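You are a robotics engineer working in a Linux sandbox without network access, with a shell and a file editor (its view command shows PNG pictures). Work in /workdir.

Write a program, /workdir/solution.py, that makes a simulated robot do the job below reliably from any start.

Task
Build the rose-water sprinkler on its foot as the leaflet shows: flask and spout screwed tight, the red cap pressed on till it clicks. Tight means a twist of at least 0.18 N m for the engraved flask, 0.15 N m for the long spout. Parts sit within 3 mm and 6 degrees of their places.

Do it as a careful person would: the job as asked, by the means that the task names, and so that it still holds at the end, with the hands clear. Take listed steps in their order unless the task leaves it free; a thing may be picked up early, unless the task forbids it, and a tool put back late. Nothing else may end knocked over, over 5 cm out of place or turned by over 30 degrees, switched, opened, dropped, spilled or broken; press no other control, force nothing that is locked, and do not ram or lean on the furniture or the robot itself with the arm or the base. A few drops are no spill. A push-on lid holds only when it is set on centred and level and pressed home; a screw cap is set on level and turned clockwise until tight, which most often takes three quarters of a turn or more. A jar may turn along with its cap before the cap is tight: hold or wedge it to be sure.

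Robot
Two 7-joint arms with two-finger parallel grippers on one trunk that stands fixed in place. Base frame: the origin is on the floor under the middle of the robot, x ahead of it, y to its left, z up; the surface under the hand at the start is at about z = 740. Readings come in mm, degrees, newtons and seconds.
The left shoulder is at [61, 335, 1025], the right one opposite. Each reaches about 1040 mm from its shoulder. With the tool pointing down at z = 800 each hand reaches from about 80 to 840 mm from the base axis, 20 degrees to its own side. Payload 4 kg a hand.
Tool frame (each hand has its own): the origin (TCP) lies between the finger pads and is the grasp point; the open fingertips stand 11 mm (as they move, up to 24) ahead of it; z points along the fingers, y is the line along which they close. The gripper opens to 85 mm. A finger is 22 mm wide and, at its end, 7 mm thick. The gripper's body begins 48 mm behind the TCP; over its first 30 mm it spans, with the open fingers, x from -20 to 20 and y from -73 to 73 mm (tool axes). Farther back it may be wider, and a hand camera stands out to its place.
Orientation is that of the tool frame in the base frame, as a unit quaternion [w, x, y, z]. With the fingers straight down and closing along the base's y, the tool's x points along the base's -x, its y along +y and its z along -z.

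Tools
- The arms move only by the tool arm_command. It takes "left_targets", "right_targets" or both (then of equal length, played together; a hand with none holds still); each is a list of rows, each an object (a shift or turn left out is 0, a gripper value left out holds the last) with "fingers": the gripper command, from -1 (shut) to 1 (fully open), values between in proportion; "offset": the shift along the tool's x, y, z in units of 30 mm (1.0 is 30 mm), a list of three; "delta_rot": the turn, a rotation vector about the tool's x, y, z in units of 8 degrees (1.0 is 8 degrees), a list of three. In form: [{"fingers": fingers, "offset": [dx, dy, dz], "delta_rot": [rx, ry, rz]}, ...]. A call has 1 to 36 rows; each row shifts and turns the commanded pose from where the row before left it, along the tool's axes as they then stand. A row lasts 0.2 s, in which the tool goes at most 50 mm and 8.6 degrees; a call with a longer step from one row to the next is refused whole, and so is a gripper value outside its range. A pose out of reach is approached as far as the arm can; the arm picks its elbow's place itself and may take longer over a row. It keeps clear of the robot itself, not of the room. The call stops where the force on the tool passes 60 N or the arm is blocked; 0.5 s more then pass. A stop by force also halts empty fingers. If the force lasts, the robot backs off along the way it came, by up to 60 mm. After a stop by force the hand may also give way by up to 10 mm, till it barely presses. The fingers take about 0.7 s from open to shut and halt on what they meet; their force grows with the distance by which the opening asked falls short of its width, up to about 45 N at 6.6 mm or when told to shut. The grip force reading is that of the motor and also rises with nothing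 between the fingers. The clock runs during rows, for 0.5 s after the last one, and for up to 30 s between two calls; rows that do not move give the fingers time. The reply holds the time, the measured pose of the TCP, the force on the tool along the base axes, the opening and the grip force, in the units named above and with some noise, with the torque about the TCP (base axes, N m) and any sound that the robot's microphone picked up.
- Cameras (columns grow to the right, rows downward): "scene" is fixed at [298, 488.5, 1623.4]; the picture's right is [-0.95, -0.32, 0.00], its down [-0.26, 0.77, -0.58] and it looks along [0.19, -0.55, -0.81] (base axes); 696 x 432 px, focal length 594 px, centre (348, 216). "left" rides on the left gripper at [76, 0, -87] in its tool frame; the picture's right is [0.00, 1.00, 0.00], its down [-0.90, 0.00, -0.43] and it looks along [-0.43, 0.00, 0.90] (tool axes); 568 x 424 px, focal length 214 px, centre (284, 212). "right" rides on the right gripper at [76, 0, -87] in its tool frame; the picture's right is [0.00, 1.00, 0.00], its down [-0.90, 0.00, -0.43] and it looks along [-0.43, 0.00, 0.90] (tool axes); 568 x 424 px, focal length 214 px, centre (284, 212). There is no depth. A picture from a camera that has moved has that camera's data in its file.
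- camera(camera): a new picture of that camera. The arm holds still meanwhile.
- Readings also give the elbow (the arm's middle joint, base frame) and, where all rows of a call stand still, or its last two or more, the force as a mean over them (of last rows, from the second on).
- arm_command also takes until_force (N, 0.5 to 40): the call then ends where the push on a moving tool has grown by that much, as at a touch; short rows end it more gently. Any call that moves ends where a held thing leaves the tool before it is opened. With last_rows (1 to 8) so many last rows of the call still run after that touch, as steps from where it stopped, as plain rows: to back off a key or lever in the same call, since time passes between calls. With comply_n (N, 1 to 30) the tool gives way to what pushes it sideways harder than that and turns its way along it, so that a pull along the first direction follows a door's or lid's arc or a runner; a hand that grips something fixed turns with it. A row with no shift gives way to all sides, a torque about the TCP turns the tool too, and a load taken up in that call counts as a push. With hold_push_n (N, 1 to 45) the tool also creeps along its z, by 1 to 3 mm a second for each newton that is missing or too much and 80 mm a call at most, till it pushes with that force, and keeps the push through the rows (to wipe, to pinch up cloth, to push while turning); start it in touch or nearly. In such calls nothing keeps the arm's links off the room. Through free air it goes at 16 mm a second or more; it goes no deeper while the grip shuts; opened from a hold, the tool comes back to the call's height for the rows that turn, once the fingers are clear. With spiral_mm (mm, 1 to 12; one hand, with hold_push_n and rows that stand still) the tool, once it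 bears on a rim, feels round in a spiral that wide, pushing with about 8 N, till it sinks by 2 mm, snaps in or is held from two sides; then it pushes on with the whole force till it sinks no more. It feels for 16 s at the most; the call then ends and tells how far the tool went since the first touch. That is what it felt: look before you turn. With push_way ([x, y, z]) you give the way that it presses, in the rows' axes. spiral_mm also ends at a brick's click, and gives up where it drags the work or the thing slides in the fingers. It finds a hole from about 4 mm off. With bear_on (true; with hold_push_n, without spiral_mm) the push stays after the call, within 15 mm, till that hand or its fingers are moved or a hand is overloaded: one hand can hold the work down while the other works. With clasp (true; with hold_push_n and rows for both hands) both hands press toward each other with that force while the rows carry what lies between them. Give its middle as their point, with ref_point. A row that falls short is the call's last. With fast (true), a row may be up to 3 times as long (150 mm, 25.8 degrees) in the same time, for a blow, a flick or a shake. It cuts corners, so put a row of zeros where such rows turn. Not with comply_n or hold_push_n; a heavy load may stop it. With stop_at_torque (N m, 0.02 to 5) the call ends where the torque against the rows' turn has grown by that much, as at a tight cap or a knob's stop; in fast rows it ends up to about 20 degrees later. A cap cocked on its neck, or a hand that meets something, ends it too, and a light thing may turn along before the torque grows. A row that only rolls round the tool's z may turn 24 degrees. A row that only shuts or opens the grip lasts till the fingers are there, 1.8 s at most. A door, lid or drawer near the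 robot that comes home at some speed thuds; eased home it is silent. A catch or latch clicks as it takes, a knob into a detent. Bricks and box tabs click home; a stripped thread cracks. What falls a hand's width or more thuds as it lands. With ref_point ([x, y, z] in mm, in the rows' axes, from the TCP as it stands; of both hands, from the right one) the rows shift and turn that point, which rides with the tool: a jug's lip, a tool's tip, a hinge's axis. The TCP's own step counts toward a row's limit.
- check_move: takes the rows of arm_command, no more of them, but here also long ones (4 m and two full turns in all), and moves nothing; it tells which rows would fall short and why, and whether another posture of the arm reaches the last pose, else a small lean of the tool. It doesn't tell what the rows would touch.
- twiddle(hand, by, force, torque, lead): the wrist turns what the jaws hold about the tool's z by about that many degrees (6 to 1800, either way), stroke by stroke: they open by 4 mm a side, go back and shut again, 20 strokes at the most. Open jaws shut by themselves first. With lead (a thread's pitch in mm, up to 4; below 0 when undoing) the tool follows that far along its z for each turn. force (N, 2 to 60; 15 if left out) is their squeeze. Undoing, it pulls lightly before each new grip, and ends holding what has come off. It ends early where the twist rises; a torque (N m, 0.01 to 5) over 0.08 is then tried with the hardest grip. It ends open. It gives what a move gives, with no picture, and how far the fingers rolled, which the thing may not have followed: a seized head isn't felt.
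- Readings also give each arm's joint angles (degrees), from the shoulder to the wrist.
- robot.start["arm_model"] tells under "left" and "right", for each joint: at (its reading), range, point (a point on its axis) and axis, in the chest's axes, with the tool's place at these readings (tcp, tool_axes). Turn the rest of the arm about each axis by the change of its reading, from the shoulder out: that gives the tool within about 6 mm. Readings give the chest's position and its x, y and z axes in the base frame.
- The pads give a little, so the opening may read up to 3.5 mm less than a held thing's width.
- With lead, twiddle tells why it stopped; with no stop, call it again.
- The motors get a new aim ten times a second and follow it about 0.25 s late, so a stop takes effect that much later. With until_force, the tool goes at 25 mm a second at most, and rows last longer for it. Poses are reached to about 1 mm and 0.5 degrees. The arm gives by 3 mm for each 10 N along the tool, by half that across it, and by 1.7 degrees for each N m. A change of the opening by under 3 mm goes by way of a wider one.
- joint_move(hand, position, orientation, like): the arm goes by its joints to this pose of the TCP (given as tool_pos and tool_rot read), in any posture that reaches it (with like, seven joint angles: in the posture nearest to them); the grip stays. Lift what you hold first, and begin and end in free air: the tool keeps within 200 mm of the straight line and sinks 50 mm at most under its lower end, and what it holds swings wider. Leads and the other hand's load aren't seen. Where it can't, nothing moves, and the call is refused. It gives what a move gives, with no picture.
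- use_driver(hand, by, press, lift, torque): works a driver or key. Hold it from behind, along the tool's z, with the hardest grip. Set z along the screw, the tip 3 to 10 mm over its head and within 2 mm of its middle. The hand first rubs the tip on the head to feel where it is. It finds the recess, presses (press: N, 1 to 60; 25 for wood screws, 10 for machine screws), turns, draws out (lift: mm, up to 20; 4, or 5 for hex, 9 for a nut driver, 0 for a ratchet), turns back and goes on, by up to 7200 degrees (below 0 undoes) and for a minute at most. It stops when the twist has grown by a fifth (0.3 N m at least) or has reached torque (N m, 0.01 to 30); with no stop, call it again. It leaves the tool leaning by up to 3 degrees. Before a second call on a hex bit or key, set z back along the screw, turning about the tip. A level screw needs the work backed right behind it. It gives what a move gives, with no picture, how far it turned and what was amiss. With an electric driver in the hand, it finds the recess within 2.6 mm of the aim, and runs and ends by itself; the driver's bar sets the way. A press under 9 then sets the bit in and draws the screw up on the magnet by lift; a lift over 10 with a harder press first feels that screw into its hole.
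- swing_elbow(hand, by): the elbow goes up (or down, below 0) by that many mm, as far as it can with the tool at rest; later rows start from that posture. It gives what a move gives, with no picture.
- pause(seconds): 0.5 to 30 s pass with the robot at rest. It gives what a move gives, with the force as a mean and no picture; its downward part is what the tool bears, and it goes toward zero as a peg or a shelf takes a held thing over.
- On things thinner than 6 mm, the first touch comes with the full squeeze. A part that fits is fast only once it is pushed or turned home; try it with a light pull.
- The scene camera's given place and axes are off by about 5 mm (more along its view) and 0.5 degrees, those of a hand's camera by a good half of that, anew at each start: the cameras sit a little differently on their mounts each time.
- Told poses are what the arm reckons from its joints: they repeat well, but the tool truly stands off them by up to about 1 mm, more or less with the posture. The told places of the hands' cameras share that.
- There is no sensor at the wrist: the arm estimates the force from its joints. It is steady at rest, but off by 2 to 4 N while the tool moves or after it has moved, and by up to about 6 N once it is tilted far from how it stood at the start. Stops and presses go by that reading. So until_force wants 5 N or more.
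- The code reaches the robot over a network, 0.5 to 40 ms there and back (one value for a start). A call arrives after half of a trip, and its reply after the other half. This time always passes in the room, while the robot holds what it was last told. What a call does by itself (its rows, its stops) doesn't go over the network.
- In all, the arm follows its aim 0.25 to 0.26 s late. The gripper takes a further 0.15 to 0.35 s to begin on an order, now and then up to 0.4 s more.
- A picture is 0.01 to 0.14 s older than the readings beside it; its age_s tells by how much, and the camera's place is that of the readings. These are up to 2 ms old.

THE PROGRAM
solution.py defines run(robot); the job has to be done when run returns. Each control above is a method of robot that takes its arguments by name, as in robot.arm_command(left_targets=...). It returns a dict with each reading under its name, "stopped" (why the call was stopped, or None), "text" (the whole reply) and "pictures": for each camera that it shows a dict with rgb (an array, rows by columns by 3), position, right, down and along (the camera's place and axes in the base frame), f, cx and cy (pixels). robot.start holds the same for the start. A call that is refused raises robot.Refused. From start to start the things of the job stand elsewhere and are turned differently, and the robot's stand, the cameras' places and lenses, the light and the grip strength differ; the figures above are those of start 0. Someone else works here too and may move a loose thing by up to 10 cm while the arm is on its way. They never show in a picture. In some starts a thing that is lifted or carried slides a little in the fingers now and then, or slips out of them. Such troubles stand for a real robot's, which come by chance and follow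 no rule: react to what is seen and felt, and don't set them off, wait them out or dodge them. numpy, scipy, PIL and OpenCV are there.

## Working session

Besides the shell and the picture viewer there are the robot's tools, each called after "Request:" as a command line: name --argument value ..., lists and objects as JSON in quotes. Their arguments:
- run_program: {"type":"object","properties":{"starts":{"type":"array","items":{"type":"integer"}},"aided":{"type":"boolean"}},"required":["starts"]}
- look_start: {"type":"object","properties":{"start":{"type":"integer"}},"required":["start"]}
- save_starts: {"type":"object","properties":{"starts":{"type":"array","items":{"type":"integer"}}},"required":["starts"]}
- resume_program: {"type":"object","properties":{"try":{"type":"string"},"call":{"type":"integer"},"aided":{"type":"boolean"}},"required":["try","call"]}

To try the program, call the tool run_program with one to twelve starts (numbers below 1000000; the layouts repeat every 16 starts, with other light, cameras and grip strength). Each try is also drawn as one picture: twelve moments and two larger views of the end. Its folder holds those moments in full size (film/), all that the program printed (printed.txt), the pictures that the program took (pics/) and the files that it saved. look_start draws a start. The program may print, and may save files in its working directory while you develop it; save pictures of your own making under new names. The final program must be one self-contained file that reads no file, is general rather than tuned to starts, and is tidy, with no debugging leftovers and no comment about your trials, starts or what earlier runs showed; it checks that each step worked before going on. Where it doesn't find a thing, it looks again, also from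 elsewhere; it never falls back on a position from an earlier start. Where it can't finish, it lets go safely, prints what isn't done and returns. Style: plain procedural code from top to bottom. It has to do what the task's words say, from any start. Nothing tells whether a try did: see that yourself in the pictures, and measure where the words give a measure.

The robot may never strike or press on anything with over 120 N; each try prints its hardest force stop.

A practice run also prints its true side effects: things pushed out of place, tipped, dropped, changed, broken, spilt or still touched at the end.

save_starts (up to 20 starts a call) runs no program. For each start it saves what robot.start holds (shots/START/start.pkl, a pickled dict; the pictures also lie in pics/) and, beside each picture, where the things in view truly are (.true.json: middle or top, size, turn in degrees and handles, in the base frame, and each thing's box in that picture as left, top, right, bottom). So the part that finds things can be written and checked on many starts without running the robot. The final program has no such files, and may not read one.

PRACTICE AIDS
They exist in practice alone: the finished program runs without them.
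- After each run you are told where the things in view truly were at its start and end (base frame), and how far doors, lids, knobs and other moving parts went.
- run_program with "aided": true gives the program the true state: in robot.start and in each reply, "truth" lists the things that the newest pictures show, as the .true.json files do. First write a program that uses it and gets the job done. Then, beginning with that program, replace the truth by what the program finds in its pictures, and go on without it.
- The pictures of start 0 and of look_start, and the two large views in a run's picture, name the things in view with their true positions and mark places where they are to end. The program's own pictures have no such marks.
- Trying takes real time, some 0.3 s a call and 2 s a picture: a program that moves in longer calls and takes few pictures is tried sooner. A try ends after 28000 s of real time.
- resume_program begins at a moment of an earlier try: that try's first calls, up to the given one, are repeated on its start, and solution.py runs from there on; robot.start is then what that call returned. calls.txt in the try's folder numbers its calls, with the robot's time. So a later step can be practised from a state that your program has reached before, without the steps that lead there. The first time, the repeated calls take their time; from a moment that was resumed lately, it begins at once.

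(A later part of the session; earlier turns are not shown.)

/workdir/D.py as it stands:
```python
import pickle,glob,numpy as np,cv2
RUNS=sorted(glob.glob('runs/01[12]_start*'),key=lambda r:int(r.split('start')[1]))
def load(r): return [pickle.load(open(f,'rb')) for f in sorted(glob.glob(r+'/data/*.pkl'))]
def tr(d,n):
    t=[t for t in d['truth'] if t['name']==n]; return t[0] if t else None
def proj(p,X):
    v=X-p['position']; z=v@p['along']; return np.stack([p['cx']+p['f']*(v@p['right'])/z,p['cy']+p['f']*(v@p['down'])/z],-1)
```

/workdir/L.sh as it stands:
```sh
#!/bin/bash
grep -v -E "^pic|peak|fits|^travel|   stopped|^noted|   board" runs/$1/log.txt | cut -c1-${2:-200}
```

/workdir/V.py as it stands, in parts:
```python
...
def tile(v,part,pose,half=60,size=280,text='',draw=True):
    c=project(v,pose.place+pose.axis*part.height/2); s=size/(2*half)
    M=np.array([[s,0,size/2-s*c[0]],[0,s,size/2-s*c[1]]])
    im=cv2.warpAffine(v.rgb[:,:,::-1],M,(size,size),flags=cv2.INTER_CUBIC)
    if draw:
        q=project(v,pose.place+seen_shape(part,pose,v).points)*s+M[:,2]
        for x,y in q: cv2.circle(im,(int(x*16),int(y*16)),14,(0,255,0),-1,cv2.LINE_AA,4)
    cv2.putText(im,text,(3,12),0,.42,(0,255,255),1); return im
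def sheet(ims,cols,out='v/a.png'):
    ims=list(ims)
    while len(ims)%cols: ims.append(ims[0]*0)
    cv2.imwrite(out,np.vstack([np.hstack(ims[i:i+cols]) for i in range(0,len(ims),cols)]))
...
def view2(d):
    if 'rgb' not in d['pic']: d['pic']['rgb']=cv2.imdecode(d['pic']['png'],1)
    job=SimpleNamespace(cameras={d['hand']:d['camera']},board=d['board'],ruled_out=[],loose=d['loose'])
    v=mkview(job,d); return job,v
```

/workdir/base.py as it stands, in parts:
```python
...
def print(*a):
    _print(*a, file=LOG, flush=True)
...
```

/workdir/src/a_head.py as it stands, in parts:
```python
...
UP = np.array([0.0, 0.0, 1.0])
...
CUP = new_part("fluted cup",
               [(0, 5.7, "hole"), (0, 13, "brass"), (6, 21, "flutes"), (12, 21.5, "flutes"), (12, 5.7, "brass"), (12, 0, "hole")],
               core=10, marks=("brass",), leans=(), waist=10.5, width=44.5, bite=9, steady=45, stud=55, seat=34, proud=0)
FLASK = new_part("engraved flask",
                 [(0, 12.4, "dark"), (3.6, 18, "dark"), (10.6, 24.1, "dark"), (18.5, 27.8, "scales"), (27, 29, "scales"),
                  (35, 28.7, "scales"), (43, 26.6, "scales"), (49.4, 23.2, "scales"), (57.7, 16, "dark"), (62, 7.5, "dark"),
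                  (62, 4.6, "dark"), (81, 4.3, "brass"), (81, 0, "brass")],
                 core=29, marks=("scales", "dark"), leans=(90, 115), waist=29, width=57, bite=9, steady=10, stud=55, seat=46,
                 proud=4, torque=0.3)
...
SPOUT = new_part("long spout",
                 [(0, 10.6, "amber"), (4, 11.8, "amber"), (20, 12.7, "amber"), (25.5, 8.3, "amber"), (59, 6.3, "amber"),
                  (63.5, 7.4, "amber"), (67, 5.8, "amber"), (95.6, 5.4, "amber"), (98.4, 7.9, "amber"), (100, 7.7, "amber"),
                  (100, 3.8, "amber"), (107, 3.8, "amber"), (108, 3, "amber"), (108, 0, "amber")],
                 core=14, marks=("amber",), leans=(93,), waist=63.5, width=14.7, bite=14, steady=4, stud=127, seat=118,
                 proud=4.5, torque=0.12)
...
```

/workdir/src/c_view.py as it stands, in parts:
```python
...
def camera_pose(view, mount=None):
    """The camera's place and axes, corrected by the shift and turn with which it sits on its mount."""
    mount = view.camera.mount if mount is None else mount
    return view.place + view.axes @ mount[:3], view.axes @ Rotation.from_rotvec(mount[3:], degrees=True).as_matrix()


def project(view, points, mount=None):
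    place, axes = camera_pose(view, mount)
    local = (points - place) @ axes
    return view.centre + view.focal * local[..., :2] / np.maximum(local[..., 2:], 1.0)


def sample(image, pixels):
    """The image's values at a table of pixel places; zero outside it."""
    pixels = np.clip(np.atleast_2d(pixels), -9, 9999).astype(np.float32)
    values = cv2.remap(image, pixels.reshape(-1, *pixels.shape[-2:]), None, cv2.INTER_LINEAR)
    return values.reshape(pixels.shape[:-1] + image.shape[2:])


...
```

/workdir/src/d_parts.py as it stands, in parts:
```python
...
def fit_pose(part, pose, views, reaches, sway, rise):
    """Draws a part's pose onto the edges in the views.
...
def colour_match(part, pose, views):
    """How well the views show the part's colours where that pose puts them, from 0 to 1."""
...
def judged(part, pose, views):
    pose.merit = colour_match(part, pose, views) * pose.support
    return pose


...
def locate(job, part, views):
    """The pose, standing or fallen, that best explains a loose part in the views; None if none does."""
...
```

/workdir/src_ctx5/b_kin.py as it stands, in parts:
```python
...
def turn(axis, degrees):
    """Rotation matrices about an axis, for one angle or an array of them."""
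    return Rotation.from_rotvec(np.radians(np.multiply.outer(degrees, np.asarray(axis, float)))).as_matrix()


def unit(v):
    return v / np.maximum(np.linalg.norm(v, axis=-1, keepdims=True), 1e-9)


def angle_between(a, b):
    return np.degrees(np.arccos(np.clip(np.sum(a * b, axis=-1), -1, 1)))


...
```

```bash
cd /workdir && for s in 73 74 77; do echo "#### $s"; ./L.sh 017_start$s 150 | grep -v -E "^calib|ribs|   stud|^hold|^on stack" | sed -n '/INJECTED/,$p' | head -22; done
```

```text
#### 73
INJECTED early spout
carry long spout way cost 0.4 top 865.8 to [ 586.6 -179.2  845.7]
   short [-1.8  0.8  4.3] 0.014104031222359367 
put down long spout namespace(place=array([ 581.7, -179.1,  776.7]), axis=array([ 0., -0.,  1.])) stopped in row 4 (right hand): the force on the tool
close long spout 2 mid [ 569.1 -185.   761.6] tilt 96 az -77 merit 0.29 TRUE [571.0, -184.0, 763.0] tilt 94
close long spout 2 mid [ 569.3 -185.1  762.3] tilt 95 az -78 merit 0.28 TRUE [571.0, -184.0, 763.0] tilt 94
close long spout 2 mid [ 569.6 -184.1  762.8] tilt 93 az -78 merit 0.32 TRUE [571.0, -184.0, 763.0] tilt 94
close long spout 2 mid [ 570.9 -185.2  759.5] tilt 98 az -80 merit 0.27 TRUE [571.0, -184.0, 763.0] tilt 94
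close long spout 2 mid [ 569.1 -184.2  763. ] tilt 94 az -77 merit 0.31 TRUE [571.0, -184.0, 763.0] tilt 94
close long spout 2 mid [ 569.1 -184.   763.5] tilt 94 az -77 merit 0.31 TRUE [571.0, -184.0, 763.0] tilt 94
close long spout 2 mid [ 569.9 -185.1  759.6] tilt 97 az -79 merit 0.26 TRUE [571.0, -184.0, 763.0] tilt 94
close long spout 2 mid [ 569.5 -186.   762. ] tilt 96 az -77 merit 0.35 TRUE [571.0, -184.0, 763.0] tilt 94
close long spout 2 mid [ 571.6 -186.2  760.5] tilt 96 az -79 merit 0.33 TRUE [571.0, -184.0, 763.0] tilt 94
close long spout 2 mid [ 572.6 -191.   759.4] tilt 99 az -77 merit 0.22 TRUE [571.0, -184.0, 763.0] tilt 94
close long spout 2 mid [ 571.6 -184.3  761.4] tilt 95 az -80 merit 0.34 TRUE [571.0, -184.0, 763.0] tilt 94
close long spout 2 mid [ 571.5 -185.   760.2] tilt 97 az -81 merit 0.33 TRUE [571.0, -184.0, 763.0] tilt 94
close long spout 2 mid [ 569.7 -185.   760.2] tilt 97 az -78 merit 0.32 TRUE [571.0, -184.0, 763.0] tilt 94
close long spout 2 mid [ 569.5 -184.6  761.7] tilt 95 az -79 merit 0.33 TRUE [571.0, -184.0, 763.0] tilt 94
close long spout 2 mid [ 569.3 -184.8  762.5] tilt 95 az -78 merit 0.30 TRUE [571.0, -184.0, 763.0] tilt 94
close long spout 2 mid [ 570.3 -184.9  759.2] tilt 97 az -78 merit 0.30 TRUE [571.0, -184.0, 763.0] tilt 94
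close long spout 2 mid [ 569.6 -186.1  761.3] tilt 96 az -77 merit 0.33 TRUE [571.0, -184.0, 763.0] tilt 94
close long spout 2 mid [ 569.5 -186.4  761.6] tilt 95 az -77 merit 0.35 TRUE [571.0, -184.0, 763.0] tilt 94
#### 74
INJECTED late cup
LOST fluted cup namespace(place=array([520. ,  84.5, 820.6]), axis=array([-0.,  0.,  1.])) None 
close fluted cup 2 mid [556.9 121.4 762.7] tilt 24 az 40 merit 0.28 TRUE [563.0, 123.0, 763.0] tilt 165
close fluted cup 2 mid [559.1 121.5 761.6] tilt 14 az 38 merit 0.35 TRUE [563.0, 123.0, 763.0] tilt 165
close fluted cup 2 mid [558.5 121.8 761.7] tilt 18 az 38 merit 0.33 TRUE [563.0, 123.0, 763.0] tilt 165
close fluted cup 2 mid [557.3 121.1 762.4] tilt 22 az 40 merit 0.30 TRUE [563.0, 123.0, 763.0] tilt 165
close fluted cup 2 mid [559.2 121.2 761.3] tilt 16 az 35 merit 0.35 TRUE [563.0, 123.0, 763.0] tilt 165
close fluted cup 2 mid [558.8 120.8 761.7] tilt 18 az 35 merit 0.31 TRUE [563.0, 123.0, 763.0] tilt 165
close fluted cup 2 mid [558.5 121.1 762. ] tilt 20 az 38 merit 0.32 TRUE [563.0, 123.0, 763.0] tilt 165
close fluted cup 2 mid [558.9 121.2 761.7] tilt 18 az 35 merit 0.37 TRUE [563.0, 123.0, 763.0] tilt 165
close fluted cup 2 mid [558.2 122.3 761.8] tilt 16 az 38 merit 0.35 TRUE [563.0, 123.0, 763.0] tilt 165
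close fluted cup 2 mid [557.3 121.5 762.1] tilt 20 az 40 merit 0.36 TRUE [563.0, 123.0, 763.0] tilt 165
close fluted cup 2 mid [558.2 121.3 761.7] tilt 18 az 38 merit 0.31 TRUE [563.0, 123.0, 763.0] tilt 165
close fluted cup 2 mid [558.3 121.  761.7] tilt 18 az 38 merit 0.31 TRUE [563.0, 123.0, 763.0] tilt 165
close fluted cup 2 mid [559.9 120.  761.7] tilt 18 az 35 merit 0.38 TRUE [563.0, 123.0, 763.0] tilt 165
close fluted cup 2 mid [558.4 120.8 762. ] tilt 20 az 38 merit 0.33 TRUE [563.0, 123.0, 763.0] tilt 165
close fluted cup 2 mid [558.9 121.1 761.7] tilt 18 az 35 merit 0.37 TRUE [563.0, 123.0, 763.0] tilt 165
close fluted cup 2 mid [559.2 121.4 761.7] tilt 18 az 35 merit 0.32 TRUE [563.0, 123.0, 763.0] tilt 165
close fluted cup 2 mid [559.  121.4 761.7] tilt 18 az 35 merit 0.33 TRUE [563.0, 123.0, 763.0] tilt 165
close fluted cup 2 mid [558.8 121.5 761.7] tilt 18 az 38 merit 0.37 TRUE [563.0, 123.0, 763.0] tilt 165
close fluted cup 2 mid [556.9 120.8 762.7] tilt 24 az 38 merit 0.29 TRUE [563.0, 123.0, 763.0] tilt 165
close fluted cup 2 mid [558.3 122.1 761.7] tilt 18 az 38 merit 0.34 TRUE [563.0, 123.0, 763.0] tilt 165
#### 77
INJECTED late flask
LOST engraved flask namespace(place=array([470.8, -65.1, 832. ]), axis=array([-0.,  0.,  1.])) None 
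close engraved flask 2 mid [563.3 -21.5 777.5] tilt 102 az 92 merit 0.44 TRUE [564.0, -21.0, 777.0] tilt 101
plan engraved flask right stage 0 grips 263 [19.2 20.5  inf  inf 20.8 23.7 22.  21.4 20.8  inf 22. ]
gripped engraved flask 57.2 24.2 pitch 30 241.7
carry engraved flask way cost 0.3 top 824.6956597544197 to [401.9  74.6 808.7]
LOST engraved flask namespace(place=array([489.3,  -4. , 797.8]), axis=array([-0.3,  0.8,  0.5])) stopped in row 12 (right hand): the held thing left 
close engraved flask 2 mid [502.5  -3.4 776.9] tilt 101 az 139 merit 0.37 TRUE [502.0, -2.0, 777.0] tilt 101
close engraved flask 2 mid [502.3  -3.3 776.5] tilt 101 az 140 merit 0.39 TRUE [502.0, -2.0, 777.0] tilt 101
plan engraved flask left stage 0 grips 230 [29.9  inf  inf  inf 30.1  inf  inf 29.6  inf  inf  inf  inf]
gripped engraved flask 57.2 23.8 pitch 29 287.4
carry engraved flask way cost 0.5 top 828.9 to [529.8  28.4 808.2]
   short [-3.1 -0.9 19.4] 0.04474349683740664 
LOST engraved flask namespace(place=array([532.2,  20.4, 792.9]), axis=array([-0. , -0.1,  1. ])) None 
close engraved flask 2 mid [537.5  44.7 777.4] tilt 101 az 121 merit 0.36 TRUE [537.0, 46.0, 777.0] tilt 101
close engraved flask 2 mid [537.9  44.8 777.5] tilt 102 az 121 merit 0.36 TRUE [537.0, 46.0, 777.0] tilt 101
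close engraved flask 2 mid [537.6  44.8 777.8] tilt 101 az 121 merit 0.36 TRUE [537.0, 46.0, 777.0] tilt 101
close engraved flask 2 None
close engraved flask 2 mid [537.5  44.8 776.8] tilt 101 az 122 merit 0.37 TRUE [537.0, 46.0, 777.0] tilt 101
close engraved flask 2 mid [537.5  44.8 776.9] tilt 102 az 121 merit 0.37 TRUE [537.0, 46.0, 777.0] tilt 101
close engraved flask 2 mid [537.5  44.9 776.5] tilt 101 az 121 merit 0.38 TRUE [537.0, 46.0, 777.0] tilt 101
close engraved flask 2 None
```

```bash
cd /workdir && cat > t25.py <<'EOF'
exec(open('V.py').read())
log=lambda *a:None
def closesets(pattern,name,test=lambda t:True,most=4):
    S=[]
    for r in sorted(glob.glob(pattern)):
        pics=[];k=0;last=None
        for l in open(r+'/log.txt'):
            if l.startswith('pic'): pics.append(int(l.split()[1]))
            if l.startswith('close %s 2'%name):
                ds=[pickle.load(open(r+'/data/%03d.pkl'%n,'rb')) for n in pics[-2:]]
                t=tr(ds[-1],name); t0=tr(ds[0],name)
                if not t or not t0 or not test(t) or abs(np.array(t['centre'])-t0['centre']).max()>2: continue
                k=k+1 if last==t['centre'] else 1; last=t['centre']
                if k>most: continue
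                jv=[view2(d) for d in ds]; S.append((r[-2:]+':%d'%pics[-1],jv[1][0],[v for _,v in jv],t))
    return S
if __name__=='__main__':
    ims=[]
    for part,pat,test,half in ((CUP,'runs/01[67]*',lambda t:t['tilt']>90,45),(SPOUT,'runs/017*',lambda t:t['tilt']>50,95),(FLASK,'runs/017_start77',lambda t:t['tilt']>50,75)):
        for name,job,vs,t in closesets(pat,part.name,test,1)[:4]:
            p=locate(job,part,vs)
            if p: ims+=[tile(v,part,p,half,260,name+' %.2f %.2f'%(colour_match(part,p,[v]),getattr(p,'support',0))) for v in vs]
    sheet(ims,6)
EOF
OMP_NUM_THREADS=1 python3 t25.py
```

```text
(no output)
```

View /workdir/v/a.png

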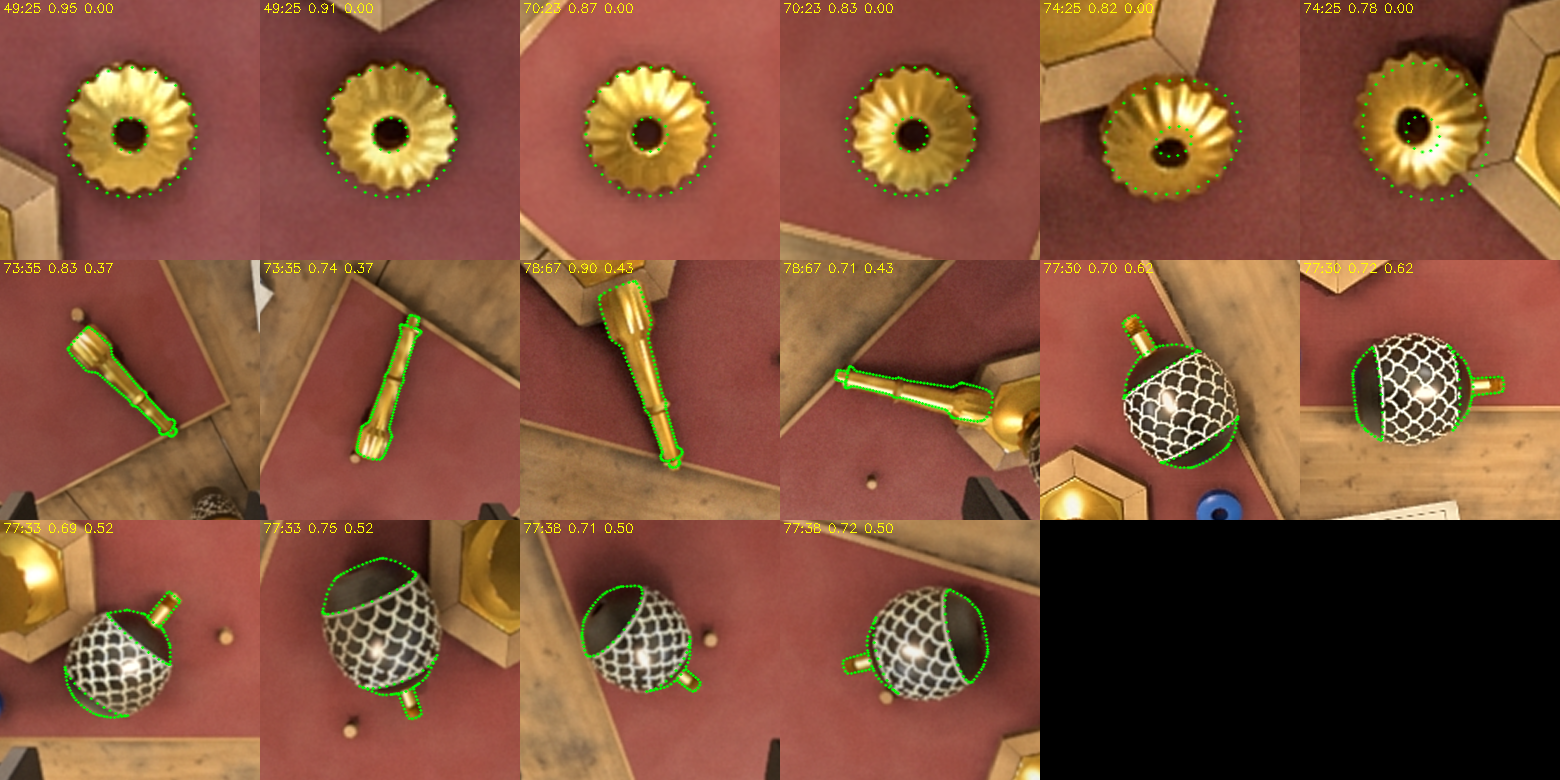

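```bash
cd /workdir && cat > t26.py <<'EOF'
exec(open('t25.py').read().split("if __name__")[0])
rows=[];F=[]
for name,job,vs,t in closesets('runs/01[67]*',CUP.name,lambda t:t['tilt']>170,2)+closesets('runs/017_start[56]*',CUP.name,lambda t:t['tilt']<5,1)[:3]:
    c=np.array(t['centre']); up=t['tilt']<90
    p=fit_pose(CUP,SimpleNamespace(place=c+(-6 if up else 6)*UP,axis=UP if up else -UP),vs,(4,2,2),0.5,0.5)
    for v in vs:
        around=turn(UP,np.arange(0,360,1.))[:,:,0]; rr=np.arange(4,26,.5)
        hh=np.interp(rr,[0,13,21,22],[12,12,12,12] if up else [12,11,3,0])
        mid=p.place+6*p.axis
        pts=mid+rr[:,None,None]*around+(hh-6)[:,None,None]*UP
        im=sample(v.rgb.astype(np.float32),project(v,pts))[:,:,::-1].astype(np.uint8); rows.append(cv2.resize(im,(720,66)))
        f=abs(np.fft.rfft(sample(v.tones[...,2],project(v,pts))))/360*1000
        print(name,t['tilt'],'%.2f'%judged(CUP,p,vs).merit,(mid-c),[ '%d:%.0f'%(12+f[k:k+6].mean(0)[12:30].argmax(),f[k:k+6].mean(0)[12:30].max()) for k in (12,18,24,30,36)])
sheet(rows,2)
EOF
OMP_NUM_THREADS=1 python3 t26.py
```

```text
49:25 180 0.25 [ 0.97  0.41 -0.01] ['14:16', '14:27', '13:30', '15:70', '17:37']
49:25 180 0.25 [ 0.97  0.41 -0.01] ['15:15', '14:37', '14:36', '16:80', '17:50']
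70:23 180 0.26 [ 0.53 -0.19 -0.  ] ['15:22', '15:29', '17:31', '16:53', '17:29']
70:23 180 0.26 [ 0.53 -0.19 -0.  ] ['15:25', '15:36', '17:27', '15:54', '17:38']
70:25 180 0.29 [ 0.75 -0.36 -0.  ] ['14:21', '15:28', '15:23', '15:52', '17:40']
70:25 180 0.29 [ 0.75 -0.36 -0.  ] ['15:29', '15:38', '17:36', '16:65', '17:31']
55:16 0 0.77 [ 0.51 -0.03 -0.02] ['13:1', '17:1', '16:1', '16:2', '18:5']
55:16 0 0.77 [ 0.51 -0.03 -0.02] ['12:0', '13:0', '15:1', '13:3', '17:5']
59:16 0 0.77 [0.24 0.   0.01] ['18:1', '12:1', '12:1', '16:2', '12:10']
59:16 0 0.77 [0.24 0.   0.01] ['15:2', '12:3', '15:2', '15:5', '15:8']
64:16 0 0.72 [0.26 0.52 0.02] ['13:0', '15:0', '15:0', '13:2', '16:10']
64:16 0 0.72 [0.26 0.52 0.02] ['12:1', '13:1', '15:1', '16:4', '16:7']
```

View /workdir/v/a.png

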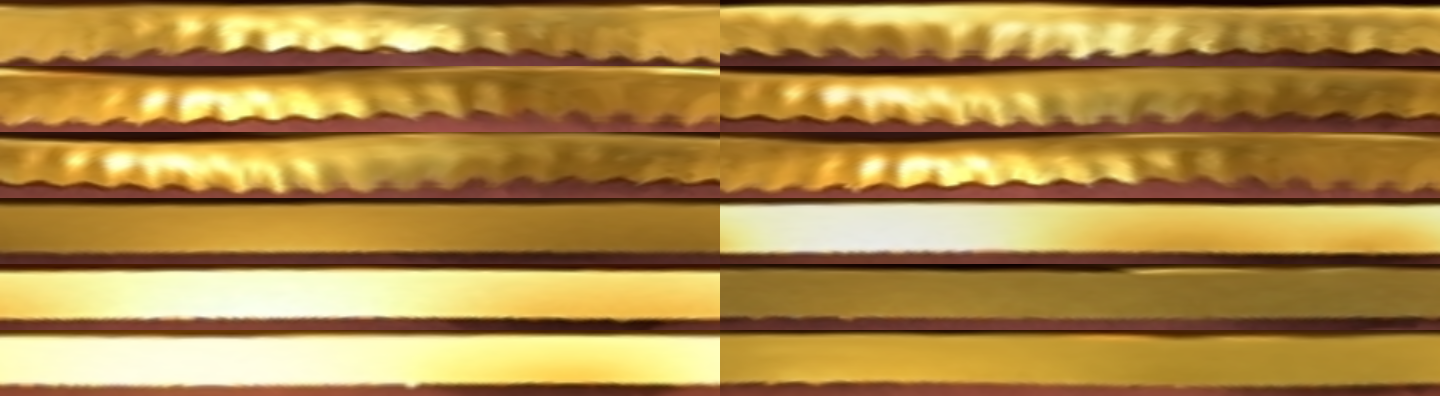

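```bash
cd /workdir && cat > t27.py <<'EOF'
exec(open('t25.py').read().split("if __name__")[0])
rows=[]
for name,job,vs,t in closesets('runs/017*',SPOUT.name,lambda t:t['tilt']>50,2)[:4]:
    p=locate(job,SPOUT,vs); print(name,t['centre'],t['tilt'],p.place+54*p.axis,angle_between(p.axis,UP),p.merit)
    for v in vs:
        eye=camera_pose(v)[0]-(p.place+54*p.axis); side=unit(np.cross(p.axis,eye))
        zz,rr=np.meshgrid(np.arange(-6,116,1/6),np.arange(-17,17,1/6))
        im=sample(v.rgb.astype(np.float32),project(v,p.place+zz[...,None]*p.axis+rr[...,None]*side))[:,:,::-1].astype(np.uint8).copy()
        for s in (1,-1): cv2.polylines(im,[np.c_[(SPOUT.profile[:,0]+6)*6,(17+s*SPOUT.profile[:,1])*6].astype(np.int32)],False,(0,255,0),1)
        cv2.putText(im,'%s view angle %.0f d %.0f'%(name,angle_between(unit(eye),p.axis),np.linalg.norm(eye)),(300,14),0,.45,(0,255,255)); rows.append(im)
sheet(rows,2)
EOF
OMP_NUM_THREADS=1 python3 t27.py
```

```text
73:35 [571.0, -184.0, 763.0] 94 [ 569.08 -184.98  761.64] 96.29826077573527 0.2912974809188654
73:37 [571.0, -184.0, 763.0] 94 [ 569.28 -185.09  762.26] 94.92491350280912 0.2782089870222521
78:67 [541.0, 80.0, 767.0] 99 [538.47  77.99 760.88] 96.03507213478807 0.344116473941174
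78:69 [541.0, 80.0, 767.0] 99 [548.72  85.88 755.83] 103.99739712761279 0.2381011237845378
```

View /workdir/v/a.png

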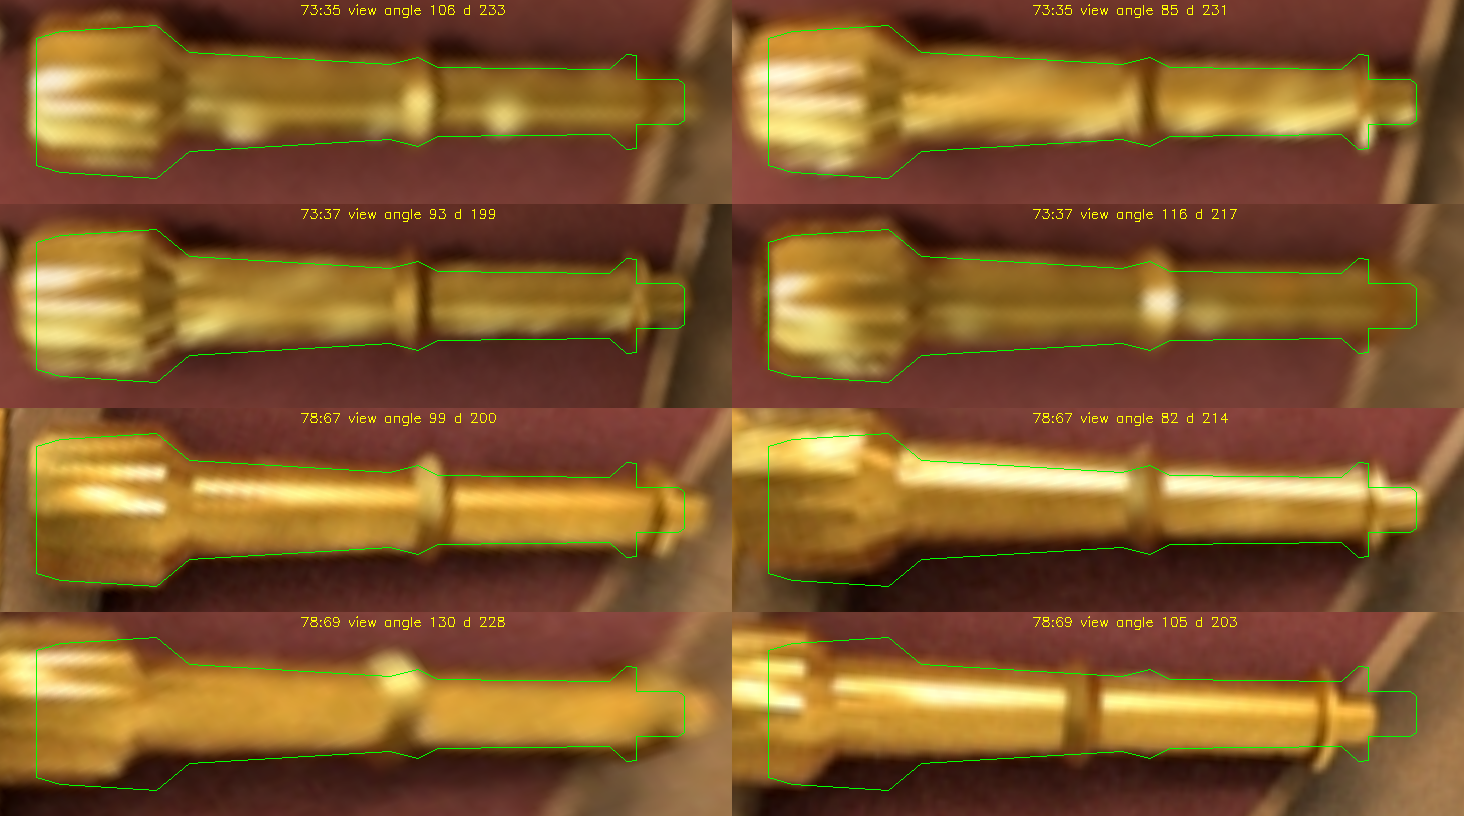

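```bash
cd /workdir && cat > t28.py <<'EOF'
exec(open('t25.py').read().split("if __name__")[0])
import time
for name,job,vs,t in closesets('runs/017*',SPOUT.name,lambda t:t['tilt']>50,3):
    p=locate(job,SPOUT,vs); c=np.array(t['centre'])
    d=lambda p:'%s t%.0f m%.2f'%((p.place+54*p.axis-c).round(1),angle_between(p.axis,UP)-t['tilt'],p.merit)
    ax=unit(p.axis*[1,1,0])*np.sin(np.radians(t['tilt']))+UP*np.cos(np.radians(t['tilt']))
    q=judged(SPOUT,fit_pose(SPOUT,SimpleNamespace(place=c-54*ax,axis=ax),vs,(3,2,2,2),15,4),vs)
    r=p
    for k in range(3): r=judged(SPOUT,fit_pose(SPOUT,r,vs,(8,5,3,2,2),30,20),vs)
    print(name,'now',d(p),'| from truth',d(q),'| more',d(r))
EOF
OMP_NUM_THREADS=1 python3 t28.py
```

```text
73:35 now [-1.9 -1.  -1.4] t2 m0.29 | from truth [-1.5 -0.9 -1.4] t2 m0.31 | more [ -4.7  -1.4 -20.4] t-9 m0.36
73:37 now [-1.7 -1.1 -0.7] t1 m0.28 | from truth [-1.4 -1.2 -1.3] t1 m0.31 | more [-1.7 -1.8 -7.6] t-5 m0.30
73:39 now [-1.4 -0.1 -0.2] t-1 m0.32 | from truth [-1.1  0.  -0.4] t-1 m0.31 | more [ -1.9  -3.8 -14.4] t-12 m0.36
78:67 now [-2.5 -2.  -6.1] t-3 m0.34 | from truth [-2.2 -1.1 -0.9] t1 m0.30 | more [-2.6 -2.  -6.6] t-4 m0.35
78:69 now [  7.7   5.9 -11.2] t5 m0.24 | from truth [-1.1 -0.9 -1. ] t1 m0.26 | more [ 10.1   9.6 -21.2] t2 m0.28
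78:71 now [ 3.   3.8 -9.6] t3 m0.29 | from truth [ 0.  -1.3 -1.1] t2 m0.25 | more [ -1.    2.4 -15.8] t-10 m0.27
```

```bash
cd /workdir; ls; wc -l src/*; cat mk.sh mki.sh; cat src/a_head.py
```

```text
D.py
L.sh
V.py
base.py
collect.py
crop.py
dm.py
ex1.py
ex2.py
ex3.py
ex4.py
ex5.py
ex6.py
ex7.py
ex8.py
lsd.py
mk.sh
mki.sh
mont.py
pics
prof.py
rect.py
runs
shots
solution.py
src
src_ctx3
src_ctx4
src_ctx5
start0
stats.sh
t1.py
t10.py
t11.py
t12.py
t13.py
t14.py
t15.py
t16.py
t17.py
t18.py
t19.py
t2.py
t20.py
t21.py
t22.py
t23.py
t24.py
t25.py
t26.py
t27.py
t28.py
t3.py
t4.py
t5.py
t6.py
t7.py
t8.py
t9.py
t_kin.py
tab.py
v
   69 src/a_head.py
  266 src/b_kin.py
  183 src/c_view.py
  218 src/d_parts.py
   41 src/dev.py
  246 src/e_look.py
  406 src/f_handle.py
   49 src/inject.py
 1478 total
#!/bin/bash
# dev build: with logging
cd /workdir && cat src/a_head.py src/b_kin.py src/dev.py src/c_view.py src/d_parts.py src/e_look.py src/f_handle.py > solution.py && python3 -m pyflakes solution.py 2>/dev/null; python3 -c "import ast;ast.parse(open('/workdir/solution.py').read())"; wc -l solution.py
#!/bin/bash
# dev build with fault injection: ./mki.sh "{2:['flip'],...}"
cd /workdir && ./mk.sh && python3 - "$1" <<'E2'
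import sys
s=open('src/inject.py').read().replace("_PLAN = {}\nexec(PLANTEXT)","_PLAN = "+sys.argv[1])
open('solution.py','a').write(s)
E2
python3 -c "import ast;ast.parse(open('/workdir/solution.py').read())"
"""Builds the rose-water sprinkler: cup, flask, ring, spout and cap go onto the foot in turn.

Lengths are in mm, angles in degrees, places in the base frame unless said otherwise.
"""
from types import SimpleNamespace

import cv2
import numpy as np
from scipy.optimize import least_squares, minimize
from scipy.spatial.transform import Rotation

HANDS = ("left", "right")
UP = np.array([0.0, 0.0, 1.0])
DOWN = np.diag([-1.0, 1.0, -1.0])
TABLE_Z = 740.0
BOARD_Z = TABLE_Z + 12.0
BOARD_HALF = np.array([120.0, 270.0])
RED_HALF = BOARD_HALF - 4.0
SOCKET_RADIUS = 50.8
SOCKET_HEIGHT = 10.0
PEG_PLACES = ((50, -150), (34, 125))
CUP_FLUTES = 14
THREAD_PITCH = 1.5
THREAD_TURN = 1080
TRIES_ASIDE = np.array([(0, 0), (1.6, 0), (-1.6, 0), (0, 1.6), (0, -1.6), (0, 0),
                        (2.2, 2.2), (-2.2, -2.2), (2.2, -2.2), (-2.2, 2.2), (3.4, 0), (-3.4, 0)])
SURVEY_STATIONS = ([(-60, 170, 240, 0), (120, 170, 240, 180)], [(-100, 330, 240, 60), (60, 40, 280, 120)],
                   [(-120, 60, 280, 180), (100, 330, 240, 0)])


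def new_part(name, rows, **facts):
    """A round part. Its rows give the height, radius and colour of its profile, from its base up.

    core: the height of its middle; marks: the colours to find it by; leans: how it can lie;
    waist, width, bite: where it is gripped, how wide it is there, how far the fingertips reach past that;
    steady: the lean from which it still settles upright;
    stud, seat: the heights over the board of the stud that it goes onto and of its base once it is home;
    proud: how far above its seat it stays when it is only set on; torque: the twist up to which it is twiddled.
    """
    profile = np.array([(0, 0)] + [row[:2] for row in rows], float)
    return SimpleNamespace(name=name, profile=profile, colours=np.array([row[2] for row in rows]),
                           height=profile[:, 0].max(), radius=profile[:, 1].max(), **facts)


PEG = new_part("peg", [(0, 4.5, "bare"), (15, 4.5, "bare")])
FOOT = new_part("foot", [(0, 33, "brass"), (10, 33, "brass"), (34, 10, "brass"), (34, 4.6, "brass"), (55, 4.6, "brass")],
                seat=0, proud=0)
CUP = new_part("fluted cup",
               [(0, 5.7, "hole"), (0, 13, "brass"), (6, 21, "flutes"), (12, 21.5, "flutes"), (12, 5.7, "brass"), (12, 0, "hole")],
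               core=10, marks=("brass",), leans=(), waist=10.5, width=44.5, bite=9, steady=45, stud=55, seat=34, proud=0)
FLASK = new_part("engraved flask",
                 [(0, 12.4, "dark"), (3.6, 18, "dark"), (10.6, 24.1, "dark"), (18.5, 27.8, "scales"), (27, 29, "scales"),
                  (35, 28.7, "scales"), (43, 26.6, "scales"), (49.4, 23.2, "scales"), (57.7, 16, "dark"), (62, 7.5, "dark"),
                  (62, 4.6, "dark"), (81, 4.3, "brass"), (81, 0, "brass")],
                 core=29, marks=("scales", "dark"), leans=(90, 115), waist=29, width=57, bite=9, steady=10, stud=55, seat=46,
                 proud=4, torque=0.3)
RING = new_part("blue ring",
                [(0, 5.7, "hole"), (0, 13.7, "blue"), (2, 15, "blue"), (10, 15, "blue"), (12, 13.7, "blue"), (12, 5.7, "blue"), (12, 0, "hole")],
                core=7, marks=("blue",), leans=(80,), waist=8, width=29.6, bite=6.5, steady=40, stud=127, seat=106, proud=0)
SPOUT = new_part("long spout",
                 [(0, 10.6, "amber"), (4, 11.8, "amber"), (20, 12.7, "amber"), (25.5, 8.3, "amber"), (59, 6.3, "amber"),
                  (63.5, 7.4, "amber"), (67, 5.8, "amber"), (95.6, 5.4, "amber"), (98.4, 7.9, "amber"), (100, 7.7, "amber"),
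                  (100, 3.8, "amber"), (107, 3.8, "amber"), (108, 3, "amber"), (108, 0, "amber")],
                 core=14, marks=("amber",), leans=(93,), waist=63.5, width=14.7, bite=14, steady=4, stud=127, seat=118,
                 proud=4.5, torque=0.12)
CAP = new_part("red cap",
               [(0, 4, "black"), (0, 8.5, "red"), (3.6, 12, "red"), (14, 12, "red"), (20.4, 9.6, "red"), (23.4, 6.7, "brass"), (24, 0, "brass")],
               core=12, marks=("red", "brass"), leans=(90, 120, 180), waist=11, width=24.5, bite=8, steady=15, stud=226, seat=218, proud=1)
PARTS = (CUP, FLASK, RING, SPOUT, CAP)
```

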